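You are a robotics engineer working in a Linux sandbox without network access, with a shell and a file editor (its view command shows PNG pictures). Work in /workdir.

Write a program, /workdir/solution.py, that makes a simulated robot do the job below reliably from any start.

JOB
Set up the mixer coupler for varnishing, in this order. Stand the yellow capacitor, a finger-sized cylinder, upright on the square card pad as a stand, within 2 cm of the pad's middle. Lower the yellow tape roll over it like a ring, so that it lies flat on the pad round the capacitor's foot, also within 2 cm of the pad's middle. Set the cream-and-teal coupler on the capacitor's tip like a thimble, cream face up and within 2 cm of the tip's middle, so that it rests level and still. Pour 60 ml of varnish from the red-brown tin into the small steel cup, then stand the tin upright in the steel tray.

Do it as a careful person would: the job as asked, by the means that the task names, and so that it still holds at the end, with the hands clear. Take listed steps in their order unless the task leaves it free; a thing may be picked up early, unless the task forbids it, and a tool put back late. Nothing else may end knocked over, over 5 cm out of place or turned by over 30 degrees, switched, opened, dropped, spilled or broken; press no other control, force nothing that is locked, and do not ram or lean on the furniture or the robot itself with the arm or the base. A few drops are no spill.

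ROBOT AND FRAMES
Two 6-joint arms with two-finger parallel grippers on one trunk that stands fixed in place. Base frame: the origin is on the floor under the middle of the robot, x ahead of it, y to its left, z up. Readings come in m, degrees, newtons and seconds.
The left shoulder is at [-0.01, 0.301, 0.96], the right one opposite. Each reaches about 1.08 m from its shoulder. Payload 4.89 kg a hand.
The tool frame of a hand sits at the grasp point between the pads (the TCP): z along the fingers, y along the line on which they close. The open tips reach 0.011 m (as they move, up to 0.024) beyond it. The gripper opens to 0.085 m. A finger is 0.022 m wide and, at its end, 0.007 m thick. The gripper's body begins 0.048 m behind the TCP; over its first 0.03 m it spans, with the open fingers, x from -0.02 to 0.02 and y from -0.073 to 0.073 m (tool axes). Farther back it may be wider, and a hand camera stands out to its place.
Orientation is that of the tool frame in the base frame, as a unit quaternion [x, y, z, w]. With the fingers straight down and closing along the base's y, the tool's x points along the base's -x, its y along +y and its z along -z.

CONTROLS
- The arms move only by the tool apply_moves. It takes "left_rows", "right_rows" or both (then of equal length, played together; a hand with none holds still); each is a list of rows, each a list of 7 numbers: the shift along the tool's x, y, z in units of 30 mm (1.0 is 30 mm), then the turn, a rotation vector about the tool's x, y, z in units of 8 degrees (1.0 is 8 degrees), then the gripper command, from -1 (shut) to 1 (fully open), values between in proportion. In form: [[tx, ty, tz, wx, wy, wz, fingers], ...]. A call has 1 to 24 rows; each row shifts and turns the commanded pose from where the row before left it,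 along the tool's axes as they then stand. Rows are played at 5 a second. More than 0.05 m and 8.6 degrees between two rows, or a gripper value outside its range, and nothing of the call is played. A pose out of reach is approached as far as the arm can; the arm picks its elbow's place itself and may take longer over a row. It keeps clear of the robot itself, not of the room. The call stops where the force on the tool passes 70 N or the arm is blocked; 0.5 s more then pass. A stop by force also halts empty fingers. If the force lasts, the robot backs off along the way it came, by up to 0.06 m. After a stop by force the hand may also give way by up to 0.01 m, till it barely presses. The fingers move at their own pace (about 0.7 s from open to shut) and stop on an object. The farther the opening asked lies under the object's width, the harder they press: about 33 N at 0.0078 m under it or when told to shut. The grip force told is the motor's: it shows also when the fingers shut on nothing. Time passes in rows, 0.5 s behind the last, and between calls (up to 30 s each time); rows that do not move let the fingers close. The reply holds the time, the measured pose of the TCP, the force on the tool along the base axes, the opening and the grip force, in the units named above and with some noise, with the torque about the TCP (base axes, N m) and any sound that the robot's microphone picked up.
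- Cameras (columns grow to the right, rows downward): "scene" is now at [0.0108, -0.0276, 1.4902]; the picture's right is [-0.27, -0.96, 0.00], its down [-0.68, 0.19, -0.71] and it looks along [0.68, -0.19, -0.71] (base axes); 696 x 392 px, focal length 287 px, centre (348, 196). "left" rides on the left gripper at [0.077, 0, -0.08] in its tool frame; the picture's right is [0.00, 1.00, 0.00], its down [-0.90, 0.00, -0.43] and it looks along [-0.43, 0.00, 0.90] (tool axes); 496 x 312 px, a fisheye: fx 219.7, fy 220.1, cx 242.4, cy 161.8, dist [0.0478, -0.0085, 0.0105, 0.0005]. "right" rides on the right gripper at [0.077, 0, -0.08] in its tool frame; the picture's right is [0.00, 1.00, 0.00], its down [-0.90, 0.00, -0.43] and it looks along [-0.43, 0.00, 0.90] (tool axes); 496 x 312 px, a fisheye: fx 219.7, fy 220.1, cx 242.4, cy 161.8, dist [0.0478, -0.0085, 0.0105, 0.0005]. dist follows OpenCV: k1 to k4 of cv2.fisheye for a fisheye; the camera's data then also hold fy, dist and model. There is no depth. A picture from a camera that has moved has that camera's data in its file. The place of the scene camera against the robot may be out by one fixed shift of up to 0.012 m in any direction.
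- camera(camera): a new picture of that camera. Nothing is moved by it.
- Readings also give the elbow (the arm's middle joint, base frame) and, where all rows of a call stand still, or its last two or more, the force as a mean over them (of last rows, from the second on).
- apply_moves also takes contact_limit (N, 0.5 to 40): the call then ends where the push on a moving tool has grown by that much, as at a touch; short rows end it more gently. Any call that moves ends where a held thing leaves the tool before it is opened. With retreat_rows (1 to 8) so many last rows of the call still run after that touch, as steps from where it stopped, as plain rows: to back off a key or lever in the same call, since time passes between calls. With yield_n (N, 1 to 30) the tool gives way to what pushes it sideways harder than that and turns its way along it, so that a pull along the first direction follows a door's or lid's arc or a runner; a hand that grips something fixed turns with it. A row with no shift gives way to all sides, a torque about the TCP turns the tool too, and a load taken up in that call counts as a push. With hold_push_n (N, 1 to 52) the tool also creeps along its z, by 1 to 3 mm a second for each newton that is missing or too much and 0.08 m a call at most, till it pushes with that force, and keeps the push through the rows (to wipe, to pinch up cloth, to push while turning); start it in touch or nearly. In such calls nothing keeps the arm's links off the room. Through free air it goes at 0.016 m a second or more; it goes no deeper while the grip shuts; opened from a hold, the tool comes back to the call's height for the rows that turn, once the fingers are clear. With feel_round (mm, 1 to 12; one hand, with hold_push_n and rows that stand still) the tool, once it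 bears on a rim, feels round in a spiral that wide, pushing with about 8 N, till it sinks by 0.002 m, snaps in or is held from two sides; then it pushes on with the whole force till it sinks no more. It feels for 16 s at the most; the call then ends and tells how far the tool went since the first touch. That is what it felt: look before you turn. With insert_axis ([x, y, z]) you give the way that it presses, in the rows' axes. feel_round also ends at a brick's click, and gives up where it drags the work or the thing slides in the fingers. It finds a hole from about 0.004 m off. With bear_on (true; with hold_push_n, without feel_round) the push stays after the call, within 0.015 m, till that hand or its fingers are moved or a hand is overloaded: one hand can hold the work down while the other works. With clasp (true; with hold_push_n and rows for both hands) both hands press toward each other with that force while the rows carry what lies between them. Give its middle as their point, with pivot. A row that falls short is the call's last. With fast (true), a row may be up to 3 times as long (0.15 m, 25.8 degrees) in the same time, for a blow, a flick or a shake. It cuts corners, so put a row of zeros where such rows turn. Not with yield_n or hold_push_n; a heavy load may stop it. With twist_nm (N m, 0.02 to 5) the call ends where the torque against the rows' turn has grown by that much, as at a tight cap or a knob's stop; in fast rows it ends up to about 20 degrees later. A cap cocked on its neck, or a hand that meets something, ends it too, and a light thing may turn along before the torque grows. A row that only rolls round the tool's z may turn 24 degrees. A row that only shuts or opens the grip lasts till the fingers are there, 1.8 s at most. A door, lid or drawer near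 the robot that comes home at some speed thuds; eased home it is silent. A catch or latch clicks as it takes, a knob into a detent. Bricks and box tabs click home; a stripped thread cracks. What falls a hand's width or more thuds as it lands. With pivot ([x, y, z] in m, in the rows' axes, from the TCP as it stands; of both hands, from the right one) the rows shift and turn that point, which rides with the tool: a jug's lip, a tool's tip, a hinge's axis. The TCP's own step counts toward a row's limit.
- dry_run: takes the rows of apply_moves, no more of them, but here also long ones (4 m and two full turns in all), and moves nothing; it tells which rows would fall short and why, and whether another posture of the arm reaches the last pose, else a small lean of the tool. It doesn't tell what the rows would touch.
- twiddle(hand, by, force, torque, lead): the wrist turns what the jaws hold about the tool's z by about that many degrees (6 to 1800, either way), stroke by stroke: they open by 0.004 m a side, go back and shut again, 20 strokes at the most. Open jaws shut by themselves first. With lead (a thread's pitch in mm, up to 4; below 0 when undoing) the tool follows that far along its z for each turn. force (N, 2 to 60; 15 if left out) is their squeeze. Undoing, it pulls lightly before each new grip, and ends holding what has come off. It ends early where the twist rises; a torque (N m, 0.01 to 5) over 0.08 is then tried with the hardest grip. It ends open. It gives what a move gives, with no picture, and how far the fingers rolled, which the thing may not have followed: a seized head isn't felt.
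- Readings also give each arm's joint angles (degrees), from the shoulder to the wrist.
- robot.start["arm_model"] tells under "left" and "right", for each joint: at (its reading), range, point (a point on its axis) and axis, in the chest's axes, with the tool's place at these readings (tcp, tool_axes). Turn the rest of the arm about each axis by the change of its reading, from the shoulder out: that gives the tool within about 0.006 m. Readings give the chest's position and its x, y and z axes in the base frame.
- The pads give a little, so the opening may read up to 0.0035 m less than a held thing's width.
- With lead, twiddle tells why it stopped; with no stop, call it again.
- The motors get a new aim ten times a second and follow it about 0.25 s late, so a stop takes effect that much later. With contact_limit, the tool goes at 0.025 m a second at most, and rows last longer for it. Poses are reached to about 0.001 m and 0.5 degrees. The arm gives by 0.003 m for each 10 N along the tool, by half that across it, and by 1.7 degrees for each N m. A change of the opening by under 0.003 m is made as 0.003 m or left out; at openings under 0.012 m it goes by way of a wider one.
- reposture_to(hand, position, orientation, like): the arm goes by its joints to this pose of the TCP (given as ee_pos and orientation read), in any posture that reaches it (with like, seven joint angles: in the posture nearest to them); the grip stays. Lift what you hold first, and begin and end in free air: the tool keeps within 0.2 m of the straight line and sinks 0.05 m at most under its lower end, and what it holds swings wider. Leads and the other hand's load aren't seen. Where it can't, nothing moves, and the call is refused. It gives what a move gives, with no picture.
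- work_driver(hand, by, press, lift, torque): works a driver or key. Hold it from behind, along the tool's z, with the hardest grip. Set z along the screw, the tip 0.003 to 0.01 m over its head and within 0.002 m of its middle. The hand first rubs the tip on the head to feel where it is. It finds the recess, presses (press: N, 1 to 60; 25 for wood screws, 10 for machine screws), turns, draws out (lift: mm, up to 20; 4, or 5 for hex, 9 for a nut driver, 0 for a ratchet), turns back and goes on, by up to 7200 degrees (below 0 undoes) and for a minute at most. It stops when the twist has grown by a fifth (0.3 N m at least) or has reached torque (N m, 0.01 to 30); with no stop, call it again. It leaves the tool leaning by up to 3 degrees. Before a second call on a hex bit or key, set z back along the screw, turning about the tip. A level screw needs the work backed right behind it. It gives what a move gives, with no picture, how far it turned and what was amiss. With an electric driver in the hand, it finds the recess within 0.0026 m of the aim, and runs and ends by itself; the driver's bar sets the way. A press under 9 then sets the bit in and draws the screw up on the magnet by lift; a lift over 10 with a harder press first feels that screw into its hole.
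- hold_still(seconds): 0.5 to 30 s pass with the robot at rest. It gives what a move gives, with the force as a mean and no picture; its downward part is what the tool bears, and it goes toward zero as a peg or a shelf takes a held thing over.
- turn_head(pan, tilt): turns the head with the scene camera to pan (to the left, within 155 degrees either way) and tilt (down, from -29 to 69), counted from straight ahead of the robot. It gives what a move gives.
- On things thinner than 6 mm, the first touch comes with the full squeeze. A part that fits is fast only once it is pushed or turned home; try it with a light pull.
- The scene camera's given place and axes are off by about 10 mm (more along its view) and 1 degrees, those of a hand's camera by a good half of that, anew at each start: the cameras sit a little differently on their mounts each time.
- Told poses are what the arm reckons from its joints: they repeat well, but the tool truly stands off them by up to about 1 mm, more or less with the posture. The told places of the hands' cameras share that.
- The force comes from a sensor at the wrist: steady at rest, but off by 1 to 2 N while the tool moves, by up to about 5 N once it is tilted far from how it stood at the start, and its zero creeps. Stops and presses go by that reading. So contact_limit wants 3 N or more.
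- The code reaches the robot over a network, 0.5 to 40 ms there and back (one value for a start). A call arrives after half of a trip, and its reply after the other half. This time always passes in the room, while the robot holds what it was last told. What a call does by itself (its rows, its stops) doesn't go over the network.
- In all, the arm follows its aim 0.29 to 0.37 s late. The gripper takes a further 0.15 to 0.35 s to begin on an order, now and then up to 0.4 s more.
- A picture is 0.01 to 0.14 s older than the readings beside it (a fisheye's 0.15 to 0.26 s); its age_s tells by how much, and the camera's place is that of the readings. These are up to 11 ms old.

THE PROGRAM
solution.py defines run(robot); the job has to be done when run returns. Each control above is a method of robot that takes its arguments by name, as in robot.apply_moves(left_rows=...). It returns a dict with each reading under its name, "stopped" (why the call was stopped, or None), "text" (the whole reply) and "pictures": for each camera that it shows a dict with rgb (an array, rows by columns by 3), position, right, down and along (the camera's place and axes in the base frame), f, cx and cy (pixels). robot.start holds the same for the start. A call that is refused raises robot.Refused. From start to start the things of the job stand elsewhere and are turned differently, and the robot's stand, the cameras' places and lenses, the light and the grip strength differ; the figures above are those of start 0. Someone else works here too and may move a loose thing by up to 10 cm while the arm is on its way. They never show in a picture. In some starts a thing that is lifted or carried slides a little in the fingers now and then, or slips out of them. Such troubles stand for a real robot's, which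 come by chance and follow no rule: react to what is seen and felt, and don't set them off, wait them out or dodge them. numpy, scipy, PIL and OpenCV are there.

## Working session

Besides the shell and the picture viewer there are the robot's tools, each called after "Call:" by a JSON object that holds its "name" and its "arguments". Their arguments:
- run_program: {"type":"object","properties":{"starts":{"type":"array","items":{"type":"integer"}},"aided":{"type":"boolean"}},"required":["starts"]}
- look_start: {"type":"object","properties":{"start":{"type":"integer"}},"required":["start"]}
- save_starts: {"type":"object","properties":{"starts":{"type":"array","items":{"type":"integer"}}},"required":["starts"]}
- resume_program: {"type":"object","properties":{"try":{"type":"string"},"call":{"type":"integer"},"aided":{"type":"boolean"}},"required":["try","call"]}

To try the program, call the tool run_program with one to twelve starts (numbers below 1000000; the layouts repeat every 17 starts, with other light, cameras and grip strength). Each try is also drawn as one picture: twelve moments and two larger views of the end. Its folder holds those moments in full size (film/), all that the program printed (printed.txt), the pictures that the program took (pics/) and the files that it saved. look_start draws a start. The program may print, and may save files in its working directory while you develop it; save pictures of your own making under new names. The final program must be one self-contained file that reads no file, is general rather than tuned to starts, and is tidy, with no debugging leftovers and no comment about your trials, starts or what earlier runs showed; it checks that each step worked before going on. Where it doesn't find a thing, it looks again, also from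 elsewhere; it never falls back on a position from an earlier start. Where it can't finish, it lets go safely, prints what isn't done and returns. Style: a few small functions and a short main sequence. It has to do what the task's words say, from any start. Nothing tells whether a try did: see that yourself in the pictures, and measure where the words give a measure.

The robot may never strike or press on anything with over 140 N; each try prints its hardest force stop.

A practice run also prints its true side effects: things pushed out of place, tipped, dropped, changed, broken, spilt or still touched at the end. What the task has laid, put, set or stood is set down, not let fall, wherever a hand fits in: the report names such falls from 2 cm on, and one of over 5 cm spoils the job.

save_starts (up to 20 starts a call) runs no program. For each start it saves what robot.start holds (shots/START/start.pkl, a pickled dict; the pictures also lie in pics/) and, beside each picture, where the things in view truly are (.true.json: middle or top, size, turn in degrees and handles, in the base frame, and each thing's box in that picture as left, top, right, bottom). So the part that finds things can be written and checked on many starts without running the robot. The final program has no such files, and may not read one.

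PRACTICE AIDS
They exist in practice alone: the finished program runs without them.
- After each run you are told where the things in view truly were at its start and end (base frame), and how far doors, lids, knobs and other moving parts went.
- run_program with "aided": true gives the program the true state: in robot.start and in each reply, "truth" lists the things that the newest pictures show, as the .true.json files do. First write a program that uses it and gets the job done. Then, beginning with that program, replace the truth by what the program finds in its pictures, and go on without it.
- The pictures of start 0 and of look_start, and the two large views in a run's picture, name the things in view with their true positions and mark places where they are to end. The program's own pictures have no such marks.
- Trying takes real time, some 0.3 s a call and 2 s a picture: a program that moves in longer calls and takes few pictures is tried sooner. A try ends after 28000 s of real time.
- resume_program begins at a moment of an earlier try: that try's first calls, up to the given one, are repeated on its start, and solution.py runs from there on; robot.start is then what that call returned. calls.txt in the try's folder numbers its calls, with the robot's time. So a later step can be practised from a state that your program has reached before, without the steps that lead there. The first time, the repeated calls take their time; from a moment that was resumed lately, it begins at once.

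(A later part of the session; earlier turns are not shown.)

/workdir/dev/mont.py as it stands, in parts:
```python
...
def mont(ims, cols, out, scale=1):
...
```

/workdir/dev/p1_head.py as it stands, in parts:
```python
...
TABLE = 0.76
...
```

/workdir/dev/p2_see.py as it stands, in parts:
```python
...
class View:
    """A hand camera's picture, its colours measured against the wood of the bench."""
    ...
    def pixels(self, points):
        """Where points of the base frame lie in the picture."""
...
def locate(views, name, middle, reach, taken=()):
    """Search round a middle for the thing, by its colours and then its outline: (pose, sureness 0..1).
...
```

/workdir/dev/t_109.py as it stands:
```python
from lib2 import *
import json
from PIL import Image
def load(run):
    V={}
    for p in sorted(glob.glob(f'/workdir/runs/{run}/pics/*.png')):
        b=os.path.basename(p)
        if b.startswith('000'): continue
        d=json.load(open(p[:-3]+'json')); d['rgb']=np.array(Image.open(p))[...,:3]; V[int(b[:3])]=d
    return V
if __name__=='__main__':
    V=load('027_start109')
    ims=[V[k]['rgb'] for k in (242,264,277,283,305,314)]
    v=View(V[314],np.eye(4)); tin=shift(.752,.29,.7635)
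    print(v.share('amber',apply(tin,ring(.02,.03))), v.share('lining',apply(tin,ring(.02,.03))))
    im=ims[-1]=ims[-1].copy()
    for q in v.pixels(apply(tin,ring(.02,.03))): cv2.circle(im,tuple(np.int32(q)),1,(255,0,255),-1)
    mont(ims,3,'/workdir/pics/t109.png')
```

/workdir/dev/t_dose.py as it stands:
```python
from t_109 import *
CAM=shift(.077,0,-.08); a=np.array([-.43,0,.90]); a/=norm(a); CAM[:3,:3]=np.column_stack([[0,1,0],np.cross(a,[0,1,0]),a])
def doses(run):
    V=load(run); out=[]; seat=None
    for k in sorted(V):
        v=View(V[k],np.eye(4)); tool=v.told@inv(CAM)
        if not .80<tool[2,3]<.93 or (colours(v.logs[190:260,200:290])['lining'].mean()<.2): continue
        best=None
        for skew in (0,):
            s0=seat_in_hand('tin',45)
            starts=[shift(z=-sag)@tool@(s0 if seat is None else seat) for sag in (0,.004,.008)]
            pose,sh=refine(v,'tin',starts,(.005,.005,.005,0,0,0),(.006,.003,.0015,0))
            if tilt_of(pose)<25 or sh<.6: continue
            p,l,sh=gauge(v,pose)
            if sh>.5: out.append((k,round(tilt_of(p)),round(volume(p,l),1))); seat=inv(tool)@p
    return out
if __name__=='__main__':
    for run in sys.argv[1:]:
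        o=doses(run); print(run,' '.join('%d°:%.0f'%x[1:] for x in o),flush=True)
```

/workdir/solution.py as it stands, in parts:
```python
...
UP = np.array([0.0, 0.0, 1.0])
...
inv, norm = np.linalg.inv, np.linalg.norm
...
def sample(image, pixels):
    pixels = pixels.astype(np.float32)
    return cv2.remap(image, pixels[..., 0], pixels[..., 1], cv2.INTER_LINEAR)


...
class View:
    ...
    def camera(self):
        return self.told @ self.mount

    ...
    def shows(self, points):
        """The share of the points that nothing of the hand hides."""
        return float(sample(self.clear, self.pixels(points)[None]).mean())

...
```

Call:
{"name": "run_program", "arguments": {"starts": [112,113,114,115,116,117,118,119,120,121,122,123]}}

```text
start 112: the program ran to its end; ended at 558 s after 346 calls; force stops 0; side effects: none; picture: runs/029_start112/film.png
truly, at the start (base frame, m): 2.25 microfarad fan capacitor middle [0.791, -0.528, 0.786], turned -116.0 degrees; corrugated card pad middle [0.653, -0.087, 0.761], turned 98.0 degrees; insulating tape roll middle [0.631, -0.496, 0.769], turned -169.0 degrees; mixer coupler middle [0.768, -0.46, 0.773], turned -145.0 degrees; varnish tin middle [0.874, 0.231, 0.792], turned 7.0 degrees; steel oil cup middle [0.621, 0.06, 0.783], turned -48.0 degrees; steel parts tray middle [0.678, 0.478, 0.777], turned -151.0 degrees
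truly, at the end (base frame, m): 2.25 microfarad fan capacitor middle [0.652, -0.087, 0.789], turned 124.0 degrees; corrugated card pad middle [0.653, -0.087, 0.761], turned 98.0 degrees; insulating tape roll middle [0.653, -0.086, 0.772], turned -169.0 degrees; mixer coupler middle [0.651, -0.086, 0.828], turned -147.0 degrees; varnish tin middle [0.68, 0.476, 0.796], turned 84.0 degrees; steel oil cup middle [0.621, 0.06, 0.783], turned -48.0 degrees; steel parts tray middle [0.678, 0.478, 0.777], turned -151.0 degrees
truly, parts that move: stator shaft slides from 0 (shut) to 10 (open) mm: 0 at the start, 0 to 0 on the way, 0 at the end; blue motor shaft turns from 0 (shut) to 360 (open) degrees: -0 at the start, -0 to -0 on the way, -0 at the end; sound bar power key slides from 0 (shut) to 2 (open) mm: -0 at the start, -0 to -0 on the way, -0 at the end
Trouble: the right arm was stopped: stopped in row 20 (right hand): the held thing left the tool; the commanded pose is now the measured one
Done.

start 113: the program ran to its end; ended at 469 s after 299 calls; force stops 0; side effects: none; picture: runs/029_start113/film.png
truly, at the start (base frame, m): 2.25 microfarad fan capacitor middle [0.61, -0.225, 0.786], turned -32.0 degrees; corrugated card pad middle [0.732, -0.173, 0.761], turned -107.0 degrees; insulating tape roll middle [0.616, -0.446, 0.769], turned -143.0 degrees; mixer coupler middle [0.756, -0.292, 0.773], turned -159.0 degrees; varnish tin middle [0.763, 0.155, 0.792], turned 1.0 degrees; steel oil cup middle [0.639, 0.006, 0.783], turned -50.0 degrees; steel parts tray middle [0.772, 0.432, 0.777], turned 72.0 degrees
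truly, at the end (base frame, m): 2.25 microfarad fan capacitor middle [0.734, -0.172, 0.789], turned -92.0 degrees; corrugated card pad middle [0.733, -0.173, 0.761], turned -107.0 degrees; insulating tape roll middle [0.735, -0.171, 0.772], turned -110.0 degrees; mixer coupler middle [0.735, -0.171, 0.828], turned -103.0 degrees; varnish tin middle [0.773, 0.429, 0.796], turned 54.0 degrees; steel oil cup middle [0.639, 0.006, 0.783], turned -50.0 degrees; steel parts tray middle [0.772, 0.432, 0.777], turned 72.0 degrees
truly, parts that move: stator shaft slides from 0 (shut) to 10 (open) mm: 0 at the start, 0 to 0 on the way, 0 at the end; sound bar power key slides from 0 (shut) to 2 (open) mm: -0 at the start, -0 to -0 on the way, -0 at the end
Trouble: the tin has slid in the jaws
Done.

start 114: the program ran to its end; ended at 360 s after 223 calls; force stops 0; side effects: none; picture: runs/029_start114/film.png
truly, at the start (base frame, m): 2.25 microfarad fan capacitor middle [0.864, -0.34, 0.786], turned -148.0 degrees; corrugated card pad middle [0.704, -0.274, 0.761], turned 31.0 degrees; insulating tape roll middle [0.948, -0.537, 0.769], turned 105.0 degrees; mixer coupler middle [0.679, -0.113, 0.773], turned 51.0 degrees; varnish tin middle [0.844, -0.072, 0.792], turned -9.0 degrees; steel oil cup middle [0.685, -0.021, 0.783], turned -60.0 degrees; steel parts tray middle [0.83, 0.294, 0.777], turned -45.0 degrees
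truly, at the end (base frame, m): 2.25 microfarad fan capacitor middle [0.703, -0.272, 0.789], turned -68.0 degrees; corrugated card pad middle [0.704, -0.274, 0.761], turned 31.0 degrees; insulating tape roll middle [0.702, -0.271, 0.772], turned 175.0 degrees; mixer coupler middle [0.704, -0.273, 0.828], turned -157.0 degrees; varnish tin middle [0.831, 0.297, 0.796], turned 99.0 degrees; steel oil cup middle [0.685, -0.021, 0.783], turned -60.0 degrees; steel parts tray middle [0.83, 0.294, 0.777], turned -45.0 degrees
truly, parts that move: stator shaft slides from 0 (shut) to 10 (open) mm: 0 at the start, 0 to 0 on the way, 0 at the end; blue motor shaft turns from 0 (shut) to 360 (open) degrees: -0 at the start, -0 to -0 on the way, -0 at the end; sound bar power key slides from 0 (shut) to 2 (open) mm: -0 at the start, -0 to -0 on the way, -0 at the end
Done.

start 115: the program ran to its end; ended at 389 s after 246 calls; force stops 0; side effects: none; picture: runs/029_start115/film.png
truly, at the start (base frame, m): 2.25 microfarad fan capacitor middle [0.628, -0.361, 0.786], turned 55.0 degrees; corrugated card pad middle [0.655, -0.036, 0.761], turned -152.0 degrees; insulating tape roll middle [0.634, -0.491, 0.769], turned -53.0 degrees; mixer coupler middle [0.765, -0.443, 0.773], turned 13.0 degrees; varnish tin middle [0.704, 0.131, 0.792], turned 150.0 degrees; steel oil cup middle [0.816, -0.031, 0.783], turned 161.0 degrees; steel parts tray middle [0.746, 0.494, 0.777], turned -32.0 degrees
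truly, at the end (base frame, m): 2.25 microfarad fan capacitor middle [0.654, -0.037, 0.789], turned 66.0 degrees; corrugated card pad middle [0.655, -0.036, 0.761], turned -152.0 degrees; insulating tape roll middle [0.655, -0.037, 0.772], turned -53.0 degrees; mixer coupler middle [0.654, -0.036, 0.828], turned 22.0 degrees; varnish tin middle [0.746, 0.5, 0.796], turned -162.0 degrees; steel oil cup middle [0.816, -0.031, 0.783], turned 161.0 degrees; steel parts tray middle [0.746, 0.494, 0.777], turned -32.0 degrees
truly, parts that move: stator shaft slides from 0 (shut) to 10 (open) mm: 0 at the start, 0 to 0 on the way, 0 at the end; blue motor shaft turns from 0 (shut) to 360 (open) degrees: -0 at the start, -0 to -0 on the way, -0 at the end; sound bar power key slides from 0 (shut) to 2 (open) mm: -0 at the start, -0 to -0 on the way, -0 at the end
Done.

start 116: the program ran to its end; ended at 369 s after 238 calls; force stops 0; side effects: none; picture: runs/029_start116/film.png
truly, at the start (base frame, m): 2.25 microfarad fan capacitor middle [0.727, -0.261, 0.786], turned -72.0 degrees; corrugated card pad middle [0.741, -0.067, 0.761], turned 3.0 degrees; insulating tape roll middle [0.889, -0.319, 0.769], turned -123.0 degrees; mixer coupler middle [0.67, -0.173, 0.773], turned -128.0 degrees; varnish tin middle [0.682, 0.17, 0.792], turned -167.0 degrees; steel oil cup middle [0.817, 0.197, 0.783], turned -169.0 degrees; steel parts tray middle [0.727, 0.525, 0.777], turned -23.0 degrees
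truly, at the end (base frame, m): 2.25 microfarad fan capacitor middle [0.741, -0.065, 0.789], turned -62.0 degrees; corrugated card pad middle [0.741, -0.067, 0.761], turned 3.0 degrees; insulating tape roll middle [0.741, -0.063, 0.772], turned -63.0 degrees; mixer coupler middle [0.742, -0.064, 0.828], turned 173.0 degrees; varnish tin middle [0.727, 0.527, 0.796], turned -136.0 degrees; steel oil cup middle [0.817, 0.197, 0.783], turned -169.0 degrees; steel parts tray middle [0.727, 0.525, 0.777], turned -23.0 degrees
truly, parts that move: stator shaft slides from 0 (shut) to 10 (open) mm: 0 at the start, 0 to 0 on the way, 0 at the end; blue motor shaft turns from 0 (shut) to 360 (open) degrees: -0 at the start, -0 to -0 on the way, -0 at the end; sound bar power key slides from 0 (shut) to 2 (open) mm: -0 at the start, -0 to -0 on the way, -0 at the end
Done.

start 117: the program ran to its end; ended at 396 s after 251 calls; force stops 0; side effects: none; picture: runs/029_start117/film.png
truly, at the start (base frame, m): 2.25 microfarad fan capacitor middle [0.599, -0.262, 0.786], turned -99.0 degrees; corrugated card pad middle [0.621, -0.082, 0.761], turned -70.0 degrees; insulating tape roll middle [0.572, -0.406, 0.769], turned -159.0 degrees; mixer coupler middle [0.694, -0.233, 0.773], turned -91.0 degrees; varnish tin middle [0.614, 0.411, 0.792], turned -86.0 degrees; steel oil cup middle [0.721, 0.167, 0.783], turned 9.0 degrees; steel parts tray middle [0.798, 0.564, 0.777], turned -7.0 degrees; test probe middle [0.818, -0.166, 0.763], turned 0.0 degrees; test probe middle [0.838, -0.173, 0.763], turned 0.0 degrees; stator shaft middle [0.934, -0.29, 0.806], slid to 0.0 (shut 0.0, open 0.01); half-stripped stator middle [0.934, -0.29,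 0.772], turned -82.0 degrees; spare black lead middle [0.885, 0.207, 0.762]
truly, at the end (base frame, m): 2.25 microfarad fan capacitor middle [0.622, -0.081, 0.789], turned -98.0 degrees; corrugated card pad middle [0.621, -0.082, 0.761], turned -70.0 degrees; insulating tape roll middle [0.624, -0.08, 0.772], turned -159.0 degrees; mixer coupler middle [0.623, -0.081, 0.828], turned -48.0 degrees; varnish tin middle [0.797, 0.563, 0.796], turned -105.0 degrees; steel oil cup middle [0.721, 0.167, 0.783], turned 9.0 degrees; steel parts tray middle [0.798, 0.564, 0.777], turned -7.0 degrees
truly, parts that move: stator shaft slides from 0 (shut) to 10 (open) mm: 0 at the start, 0 to 0 on the way, 0 at the end; blue motor shaft turns from 0 (shut) to 360 (open) degrees: -0 at the start, -0 to -0 on the way, -0 at the end; sound bar power key slides from 0 (shut) to 2 (open) mm: -0 at the start, -0 to -0 on the way, -0 at the end
Done.

start 118: the program ran to its end; ended at 379 s after 241 calls; force stops 0; side effects: none; picture: runs/029_start118/film.png
truly, at the start (base frame, m): 2.25 microfarad fan capacitor middle [0.874, -0.311, 0.786], turned 2.0 degrees; corrugated card pad middle [0.705, -0.206, 0.761], turned -178.0 degrees; insulating tape roll middle [0.876, -0.525, 0.769], turned -63.0 degrees; mixer coupler middle [0.754, -0.349, 0.773], turned 111.0 degrees; varnish tin middle [0.679, 0.075, 0.792], turned 92.0 degrees; steel oil cup middle [0.846, 0.052, 0.783], turned 57.0 degrees; steel parts tray middle [0.824, 0.343, 0.777], turned -29.0 degrees; charging cable plug middle [1.019, 0.163, 0.814], turned -107.0 degrees; charging cable middle [1.006, 0.106, 0.789]; spare black lead middle [0.985, 0.257, 0.762]
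truly, at the end (base frame, m): 2.25 microfarad fan capacitor middle [0.703, -0.206, 0.789], turned 81.0 degrees; corrugated card pad middle [0.705, -0.206, 0.761], turned -178.0 degrees; insulating tape roll middle [0.703, -0.205, 0.772], turned -22.0 degrees; mixer coupler middle [0.703, -0.204, 0.828], turned 124.0 degrees; varnish tin middle [0.827, 0.347, 0.796], turned 99.0 degrees; steel oil cup middle [0.846, 0.052, 0.783], turned 57.0 degrees; steel parts tray middle [0.824, 0.343, 0.777], turned -29.0 degrees
truly, parts that move: stator shaft slides from 0 (shut) to 10 (open) mm: 0 at the start, 0 to 0 on the way, 0 at the end; blue motor shaft turns from 0 (shut) to 360 (open) degrees: -0 at the start, -0 to -0 on the way, -0 at the end; sound bar power key slides from 0 (shut) to 2 (open) mm: -0 at the start, -0 to -0 on the way, -0 at the end
Done.

start 119: the program ran to its end; ended at 324 s after 212 calls; force stops 0; side effects: none; picture: runs/029_start119/film.png
truly, at the start (base frame, m): 2.25 microfarad fan capacitor middle [0.61, -0.41, 0.786], turned 39.0 degrees; corrugated card pad middle [0.776, -0.351, 0.761], turned 131.0 degrees; insulating tape roll middle [0.746, -0.56, 0.769], turned -71.0 degrees; mixer coupler middle [0.863, -0.516, 0.773], turned 132.0 degrees; varnish tin middle [0.781, -0.103, 0.792], turned -75.0 degrees; steel oil cup middle [0.63, -0.288, 0.783], turned 37.0 degrees; steel parts tray middle [0.746, 0.281, 0.777], turned -67.0 degrees
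truly, at the end (base frame, m): 2.25 microfarad fan capacitor middle [0.776, -0.35, 0.789], turned -1.0 degrees; corrugated card pad middle [0.776, -0.351, 0.761], turned 131.0 degrees; insulating tape roll middle [0.777, -0.348, 0.772], turned -31.0 degrees; mixer coupler middle [0.775, -0.35, 0.828], turned 179.0 degrees; varnish tin middle [0.746, 0.284, 0.796], turned -100.0 degrees; steel oil cup middle [0.63, -0.288, 0.783], turned 37.0 degrees; steel parts tray middle [0.746, 0.281, 0.777], turned -67.0 degrees
truly, parts that move: stator shaft slides from 0 (shut) to 10 (open) mm: 0 at the start, 0 to 0 on the way, 0 at the end; blue motor shaft turns from 0 (shut) to 360 (open) degrees: -0 at the start, -0 to -0 on the way, -0 at the end; sound bar power key slides from 0 (shut) to 2 (open) mm: -0 at the start, -0 to -0 on the way, -0 at the end
Done.

start 120: the program ran to its end; ended at 425 s after 260 calls; force stops 0; side effects: none; picture: runs/029_start120/film.png
truly, at the start (base frame, m): 2.25 microfarad fan capacitor middle [0.666, -0.109, 0.786], turned 156.0 degrees; corrugated card pad middle [0.781, 0.142, 0.761], turned -168.0 degrees; insulating tape roll middle [0.744, -0.299, 0.769], turned 97.0 degrees; mixer coupler middle [0.745, -0.045, 0.773], turned 6.0 degrees; varnish tin middle [0.731, 0.275, 0.792], turned -3.0 degrees; steel oil cup middle [0.92, 0.176, 0.783], turned 178.0 degrees; steel parts tray middle [0.804, 0.495, 0.777], turned -2.0 degrees
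truly, at the end (base frame, m): 2.25 microfarad fan capacitor middle [0.78, 0.142, 0.789], turned 146.0 degrees; corrugated card pad middle [0.781, 0.142, 0.761], turned -168.0 degrees; insulating tape roll middle [0.78, 0.142, 0.772], turned 97.0 degrees; mixer coupler middle [0.779, 0.142, 0.828], turned 13.0 degrees; varnish tin middle [0.804, 0.498, 0.796], turned 34.0 degrees; steel oil cup middle [0.92, 0.176, 0.783], turned 178.0 degrees; steel parts tray middle [0.804, 0.495, 0.777], turned -2.0 degrees
truly, parts that move: stator shaft slides from 0 (shut) to 10 (open) mm: 0 at the start, 0 to 0 on the way, 0 at the end; sound bar power key slides from 0 (shut) to 2 (open) mm: -0 at the start, -0 to -0 on the way, -0 at the end
Done.

start 121: the program ran to its end; ended at 460 s after 295 calls; force stops 0; side effects: none; picture: runs/029_start121/film.png
truly, at the start (base frame, m): 2.25 microfarad fan capacitor middle [0.934, -0.253, 0.786], turned 109.0 degrees; corrugated card pad middle [0.728, 0.008, 0.761], turned 37.0 degrees; insulating tape roll middle [0.811, -0.246, 0.769], turned -1.0 degrees; mixer coupler middle [0.713, -0.168, 0.773], turned -82.0 degrees; varnish tin middle [0.98, 0.371, 0.792], turned 86.0 degrees; steel oil cup middle [0.732, 0.146, 0.783], turned 145.0 degrees; steel parts tray middle [0.797, 0.339, 0.777], turned 179.0 degrees
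truly, at the end (base frame, m): 2.25 microfarad fan capacitor middle [0.727, 0.01, 0.789], turned 172.0 degrees; corrugated card pad middle [0.728, 0.008, 0.761], turned 37.0 degrees; insulating tape roll middle [0.727, 0.011, 0.772], turned 0.0 degrees; mixer coupler middle [0.727, 0.011, 0.828], turned -113.0 degrees; varnish tin middle [0.797, 0.33, 0.796], turned -28.0 degrees; steel oil cup middle [0.732, 0.146, 0.783], turned 145.0 degrees; steel parts tray middle [0.797, 0.339, 0.777], turned 179.0 degrees
truly, parts that move: stator shaft slides from 0 (shut) to 10 (open) mm: 0 at the start, 0 to 0 on the way, 0 at the end; blue motor shaft turns from 0 (shut) to 360 (open) degrees: -0 at the start, -0 to -0 on the way, -0 at the end; sound bar power key slides from 0 (shut) to 2 (open) mm: -0 at the start, -0 to -0 on the way, -0 at the end
Done.

start 122: the program ran to its end; ended at 470 s after 304 calls; force stops 0; side effects: none; picture: runs/029_start122/film.png
truly, at the start (base frame, m): 2.25 microfarad fan capacitor middle [0.742, -0.223, 0.786], turned 22.0 degrees; corrugated card pad middle [0.759, 0.047, 0.761], turned 7.0 degrees; insulating tape roll middle [0.761, -0.306, 0.769], turned -8.0 degrees; mixer coupler middle [0.867, 0.064, 0.773], turned 46.0 degrees; varnish tin middle [0.714, 0.303, 0.792], turned 90.0 degrees; steel oil cup middle [0.834, 0.377, 0.783], turned -21.0 degrees; steel parts tray middle [0.863, 0.603, 0.777], turned 137.0 degrees; test probe middle [0.918, -0.116, 0.763], turned 0.0 degrees; test probe middle [0.938, -0.123, 0.763], turned 0.0 degrees; stator shaft middle [1.034, -0.24, 0.806], slid to 0.0 (shut 0.0, open 0.01)
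truly, at the end (base frame, m): 2.25 microfarad fan capacitor middle [0.759, 0.048, 0.789], turned 22.0 degrees; corrugated card pad middle [0.759, 0.047, 0.761], turned 7.0 degrees; insulating tape roll middle [0.759, 0.049, 0.772], turned -56.0 degrees; mixer coupler middle [0.759, 0.048, 0.828], turned 97.0 degrees; varnish tin middle [0.864, 0.6, 0.796], turned 96.0 degrees; steel oil cup middle [0.834, 0.377, 0.783], turned -21.0 degrees; steel parts tray middle [0.863, 0.603, 0.777], turned 137.0 degrees
truly, parts that move: stator shaft slides from 0 (shut) to 10 (open) mm: 0 at the start, 0 to 0 on the way, 0 at the end; blue motor shaft turns from 0 (shut) to 360 (open) degrees: -0 at the start, -0 to -0 on the way, -0 at the end; sound bar power key slides from 0 (shut) to 2 (open) mm: -0 at the start, -0 to -0 on the way, -0 at the end
Trouble: the right arm was stopped: stopped in row 18 (right hand): the held thing left the tool; the commanded pose is now the measured one
Done.

start 123: the program ran to its end; ended at 407 s after 255 calls; force stops 0; side effects: none; picture: runs/029_start123/film.png
truly, at the start (base frame, m): 2.25 microfarad fan capacitor middle [0.859, -0.259, 0.786], turned 9.0 degrees; corrugated card pad middle [0.637, -0.016, 0.761], turned 5.0 degrees; insulating tape roll middle [0.736, -0.074, 0.769], turned -127.0 degrees; mixer coupler middle [0.683, -0.309, 0.773], turned 149.0 degrees; varnish tin middle [0.86, 0.311, 0.792], turned -171.0 degrees; steel oil cup middle [0.799, 0.177, 0.783], turned -43.0 degrees; steel parts tray middle [0.676, 0.627, 0.777], turned -88.0 degrees; spare black lead middle [0.935, 0.257, 0.762]
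truly, at the end (base frame, m): 2.25 microfarad fan capacitor middle [0.636, -0.015, 0.789], turned 39.0 degrees; corrugated card pad middle [0.637, -0.016, 0.761], turned 5.0 degrees; insulating tape roll middle [0.636, -0.014, 0.772], turned -88.0 degrees; mixer coupler middle [0.636, -0.014, 0.828], turned 87.0 degrees; varnish tin middle [0.675, 0.626, 0.796], turned -96.0 degrees; steel oil cup middle [0.799, 0.177, 0.783], turned -43.0 degrees; steel parts tray middle [0.676, 0.627, 0.777], turned -88.0 degrees
truly, parts that move: stator shaft slides from 0 (shut) to 10 (open) mm: 0 at the start, 0 to 0 on the way, 0 at the end; blue motor shaft turns from 0 (shut) to 360 (open) degrees: -0 at the start, -0 to -0 on the way, -0 at the end; sound bar power key slides from 0 (shut) to 2 (open) mm: -0 at the start, -0 to -0 on the way, -0 at the end
Done.
```

```bash
cd /workdir/dev && python3 t_dose.py $(ls ../runs | grep ^029) && cat > t_end.py <<'E'
from t_dose import *
END={112:(.652,-.087),113:(.734,-.172),114:(.703,-.272),115:(.654,-.037),116:(.741,-.065),117:(.622,-.081),118:(.703,-.206),119:(.776,-.35),120:(.78,.142),121:(.727,.01),122:(.759,.048),123:(.636,-.015)}
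A=[];B=[]
for k,xy in END.items():
    run=f'029_start{k}'; V=load(run); last=max(V); v=View(V[last],np.eye(4))
    def crop(v,p,h):
        q=np.int32(v.pixels(np.array(p))); im=cv2.copyMakeBorder(v.picture['rgb'],h,h,h,h,0)[q[1]:q[1]+2*h,q[0]:q[0]+2*h]
        im=cv2.resize(im,(240,240),interpolation=cv2.INTER_CUBIC); cv2.putText(im,str(k),(4,18),0,.6,(255,255,255),2); return im
    A.append(crop(v,[*xy,.81],60))
    o=doses(run); im=cv2.resize(V[o[-1][0]]['rgb'][:,90:402],(240,240)); B.append(im)
mont(A[:6]+B[:6]+A[6:]+B[6:],6,'/workdir/pics/end.png')
E
python3 t_end.py
```

```text
029_start112 28°:140 31°:137 34°:143 35°:142 38°:143 42°:143 44°:138 47°:126 49°:115 52°:96 54°:87 55°:84
029_start113 27°:160 30°:160 33°:161 36°:164 38°:167 41°:156 43°:146 45°:130 48°:117 51°:104
029_start114 28°:146 31°:148 33°:147 37°:143 39°:144 42°:143 43°:142 46°:126 49°:112 52°:99 54°:86 55°:82
029_start115 28°:143 31°:140 33°:142 36°:142 39°:143 41°:142 44°:139 47°:128 49°:114 51°:100 54°:89 55°:82
029_start116 31°:142 35°:137 36°:140 38°:146 42°:141 45°:134 47°:121 50°:107 53°:96 55°:85 56°:81
029_start117 28°:120 30°:121 34°:122 37°:124 39°:123 42°:124 45°:124 47°:119 50°:106 53°:95 55°:81 59°:71 59°:66 60°:62
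029_start118 27°:139 30°:137 33°:137 36°:136 39°:136 41°:136 44°:134 47°:121 50°:108 52°:93 55°:83 57°:76
029_start119 33°:160 36°:159 38°:162 41°:158 44°:142 46°:129 49°:114 51°:105 51°:100
029_start120 28°:159 31°:160 35°:154 37°:159 38°:162 41°:155 43°:144 46°:128 49°:116 52°:100
029_start121 28°:141 31°:121 33°:122 36°:121 39°:122 42°:120 45°:123 48°:113 51°:100 54°:89 57°:79 59°:70 61°:62
029_start122 29°:160 32°:159 35°:158 38°:159 41°:156 42°:152 45°:137 47°:119 50°:105 50°:102 51°:100
029_start123 28°:117 31°:118 34°:120 34°:118 37°:119 38°:117 42°:118 44°:118 47°:120 50°:108 53°:94 55°:84 58°:71 61°:63 62°:60 62°:58
```

View /workdir/pics/end.png

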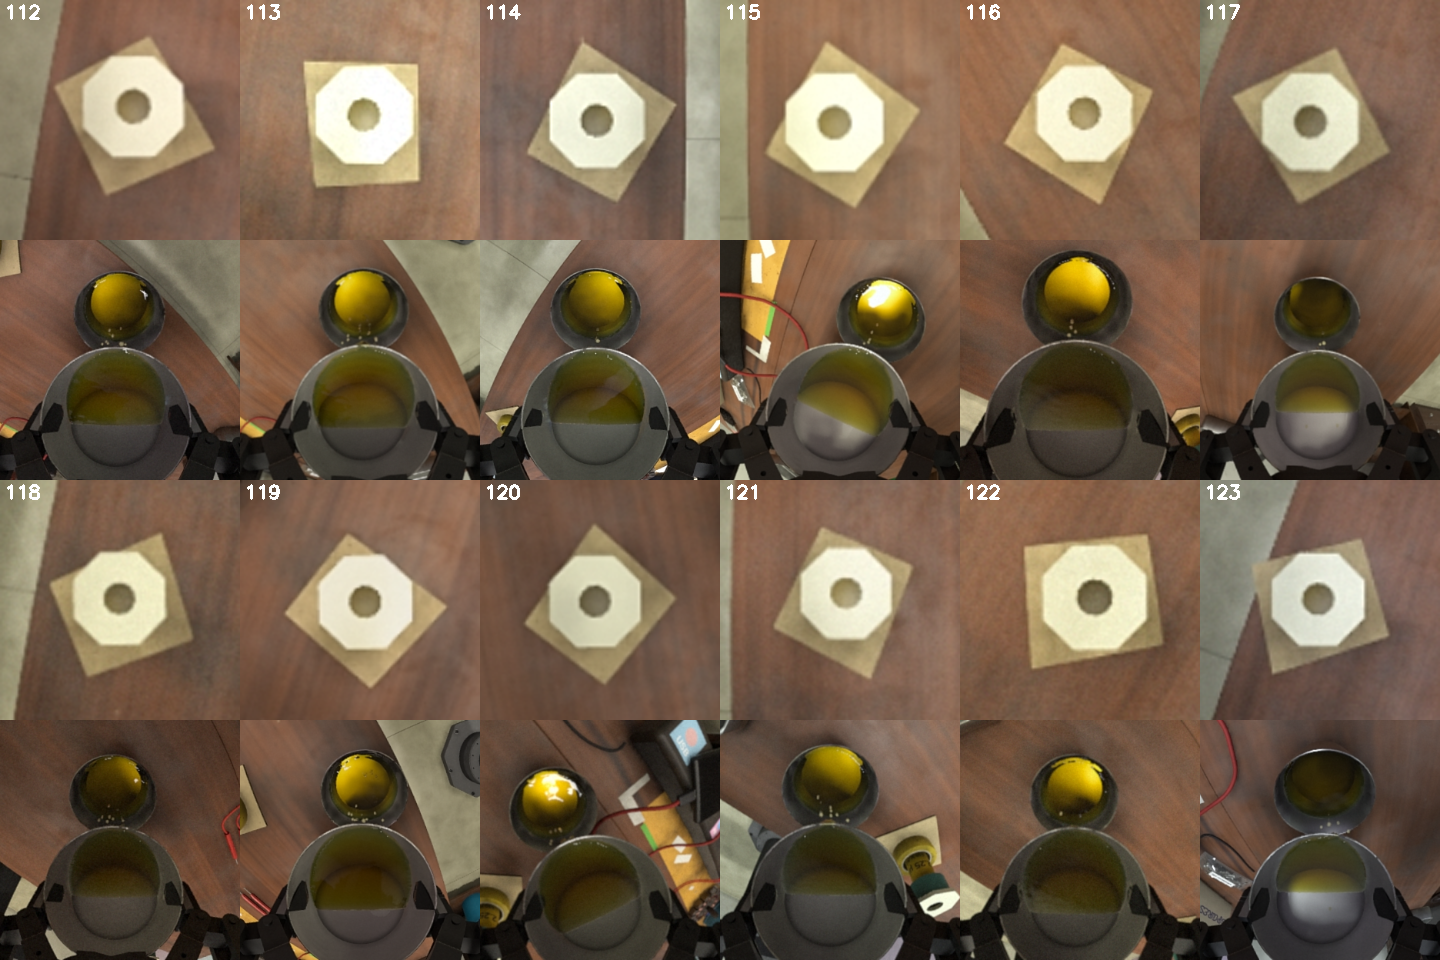

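View /workdir/runs/029_start112/film.png

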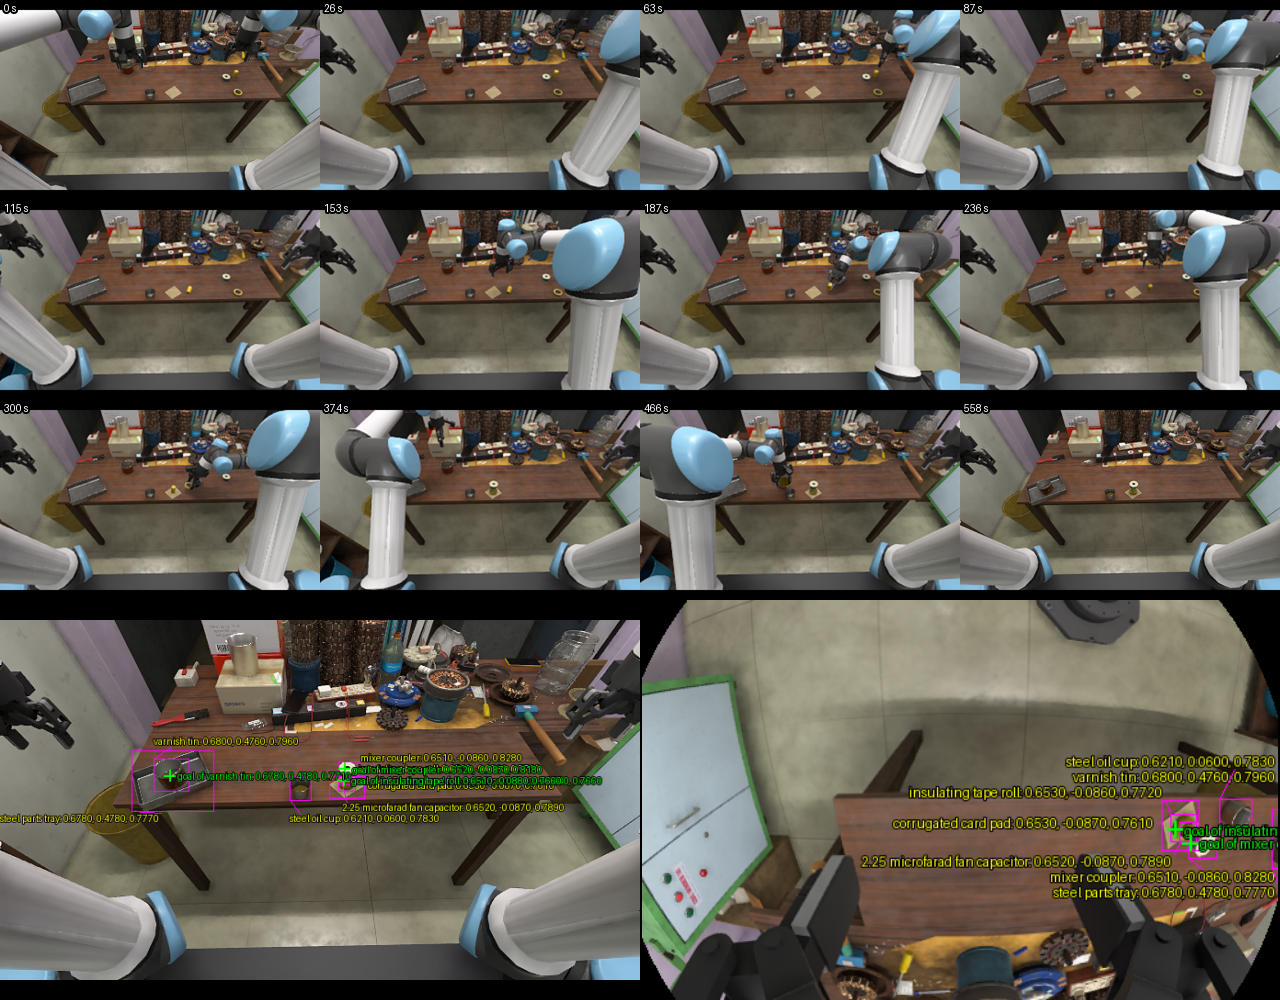

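View /workdir/runs/029_start122/film.png

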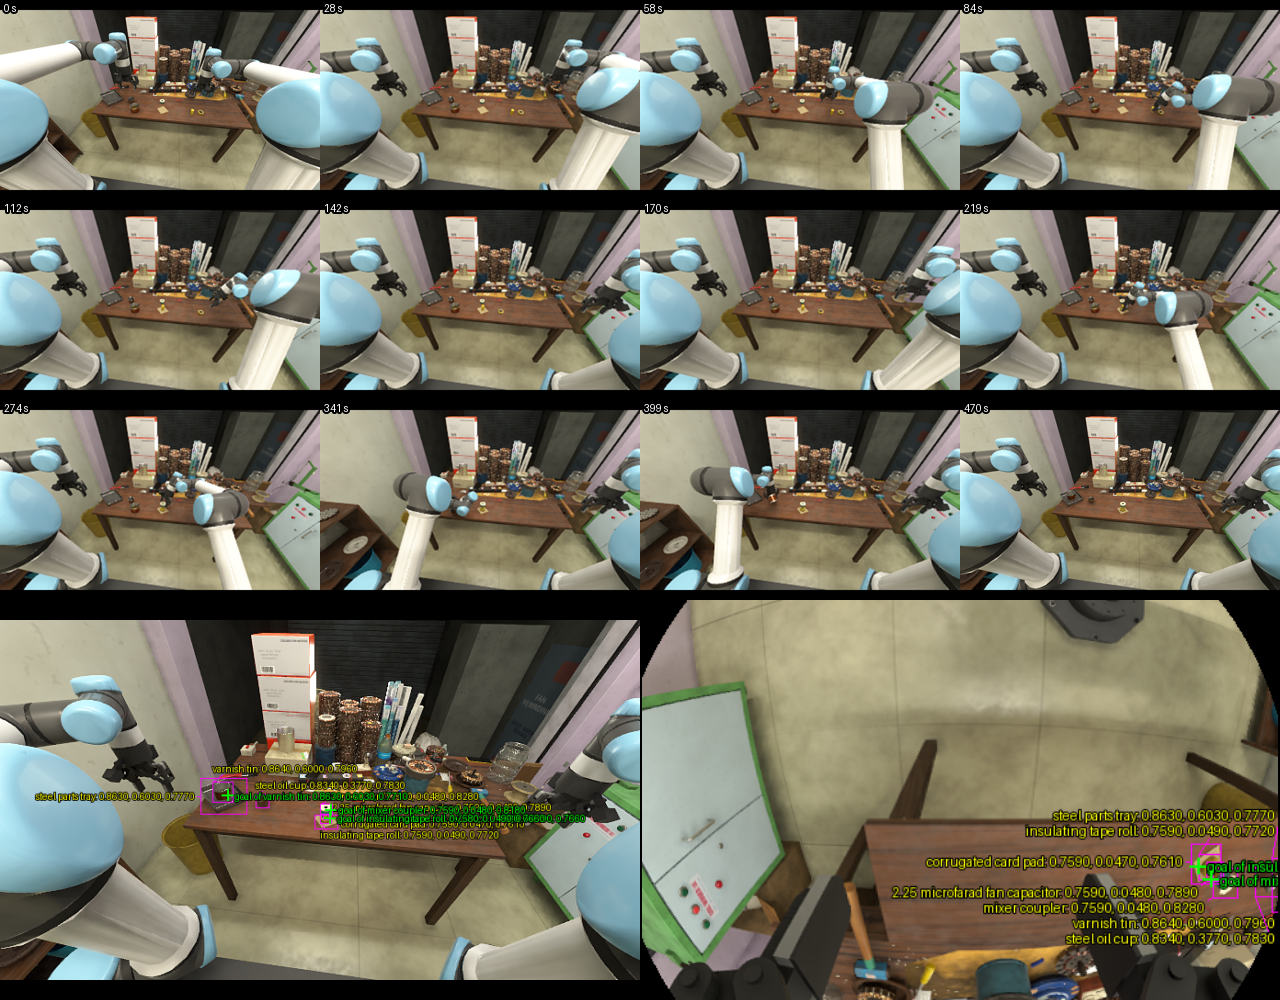

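```bash
cd /workdir/dev && cat > t_112.py <<'E'
from t_dose import *
V=load('029_start112'); ims=[]
def crop(k,p,mm=.045):
    v=View(V[k],np.eye(4)); p=np.array(p); ray=p-v.camera[:3,3]; d=norm(ray); ray/=d
    right=np.cross(ray,UP); right/=norm(right); up=np.cross(right,ray)
    s=np.linspace(-mm,mm,240); g=p+s[None,:,None]*right-s[:,None,None]*up
    im=sample(V[k]['rgb'],v.pixels(g)).copy(); cv2.putText(im,str(k),(4,18),0,.6,(255,255,255),2); return im
def side(p,ks,n):
    p=np.array(p); c=[]
    for k in ks:
        v=View(V[k],np.eye(4)); ray=p-v.camera[:3,3]
        if v.shows(p[None])>.5 and (inv(v.camera)@[*p,1])[2]>0: c.append((norm(ray[:2])/norm(ray)**2,k))
    return [crop(k,p) for _,k in sorted(c)[::-1][:n]]
ks=sorted(V); print(ks)
ims=side([.791,-.528,.786],[k for k in ks if k<60],6)+side([.652,-.087,.789],[k for k in ks if 185<k<225],6)
mont(ims,6,'/workdir/pics/cap112.png')
E
python3 t_112.py; cd ..; md5sum solution.py runs/029_start123/solution.py
```

```text
[3, 6, 8, 10, 13, 17, 19, 21, 24, 26, 29, 32, 34, 37, 39, 41, 44, 46, 48, 51, 53, 56, 58, 62, 75, 78, 80, 82, 85, 89, 91, 93, 95, 98, 101, 103, 105, 108, 110, 112, 115, 117, 119, 122, 125, 127, 129, 143, 146, 148, 150, 152, 156, 158, 160, 162, 164, 167, 169, 171, 173, 176, 181, 185, 187, 189, 198, 199, 201, 203, 206, 208, 210, 213, 219, 221, 223, 232, 233, 235, 237, 239, 241, 245, 249, 251, 253, 262, 265, 268, 270, 272, 274, 276, 278, 280, 282, 285, 287, 289, 291, 304, 309, 312, 314, 320, 323, 326, 330, 333, 336, 339, 342, 345, 349, 352, 355, 368, 370, 372, 374, 382, 383, 387]
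622567c7afb1cf2443ae50a1b7e7779f  solution.py
622567c7afb1cf2443ae50a1b7e7779f  runs/029_start123/solution.py
```

View /workdir/pics/cap112.png

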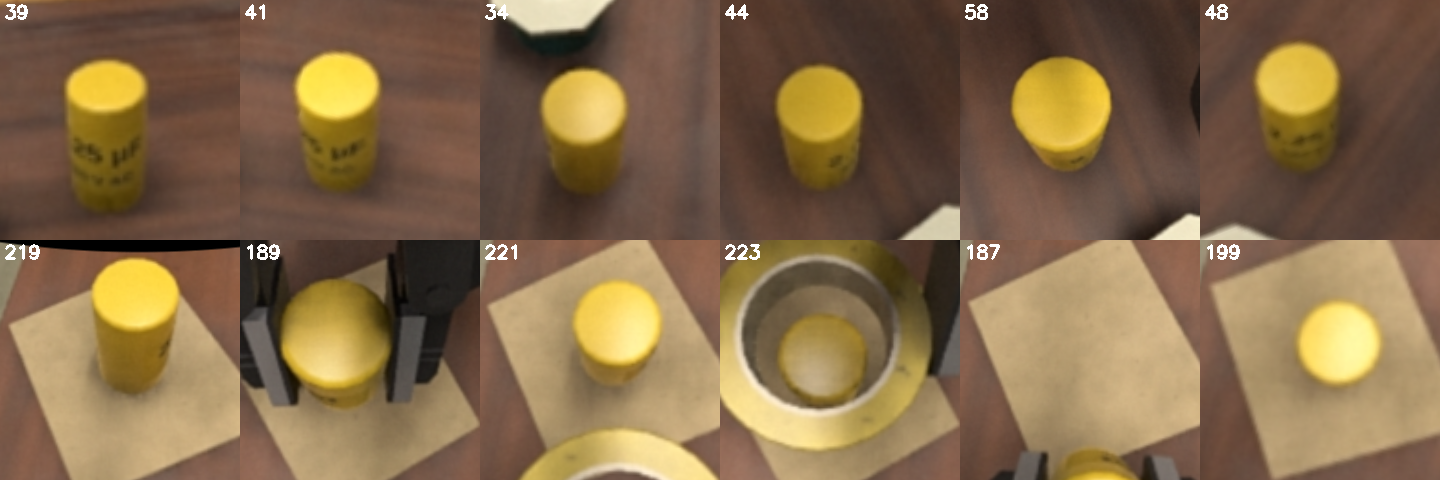

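```bash
cd /workdir/dev && cat >> t_112.py <<'E'
vs=[View(V[k],np.eye(4)) for k in (156,158,160,162,164)]
pose,s=locate(vs,'capacitor',(.68,-.17,TABLE),(.15,.15)); print(pose[:3,3],s)
p=pose[:3,3]+.026*UP
ims=side(p,[k for k in ks if 143<=k<=176],12)+side([.652,-.087,.789],[k for k in ks if 198<=k<=382],12)
mont(ims,6,'/workdir/pics/cap112.png')
E
python3 t_112.py | tail -1
```

```text
[ 0.65401931 -0.19223905  0.76      ] 0.83301842212677
```

View /workdir/pics/cap112.png

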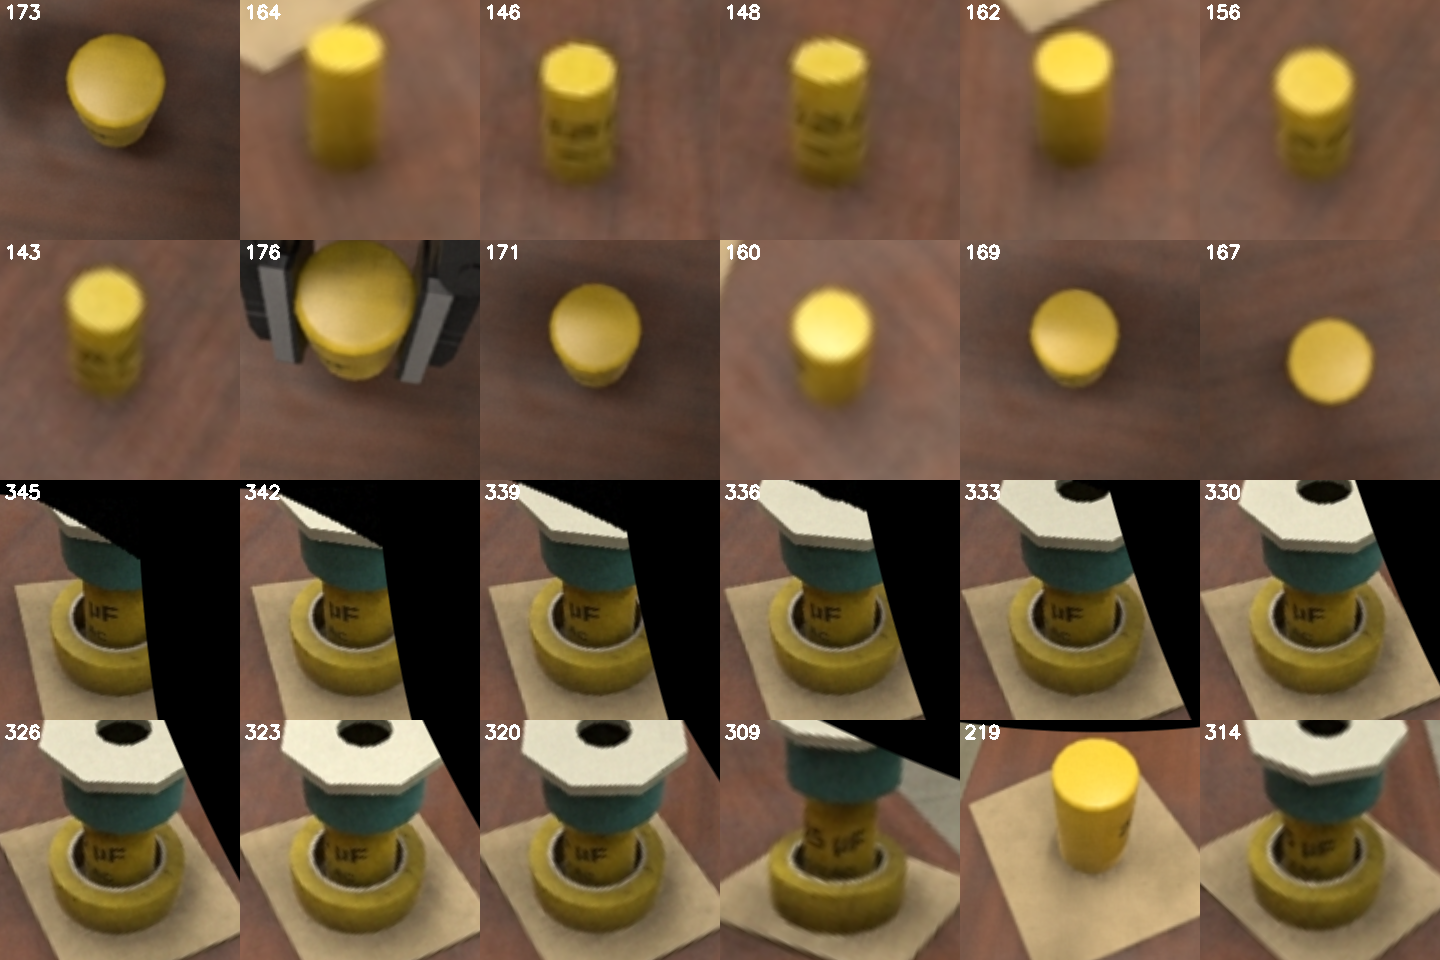

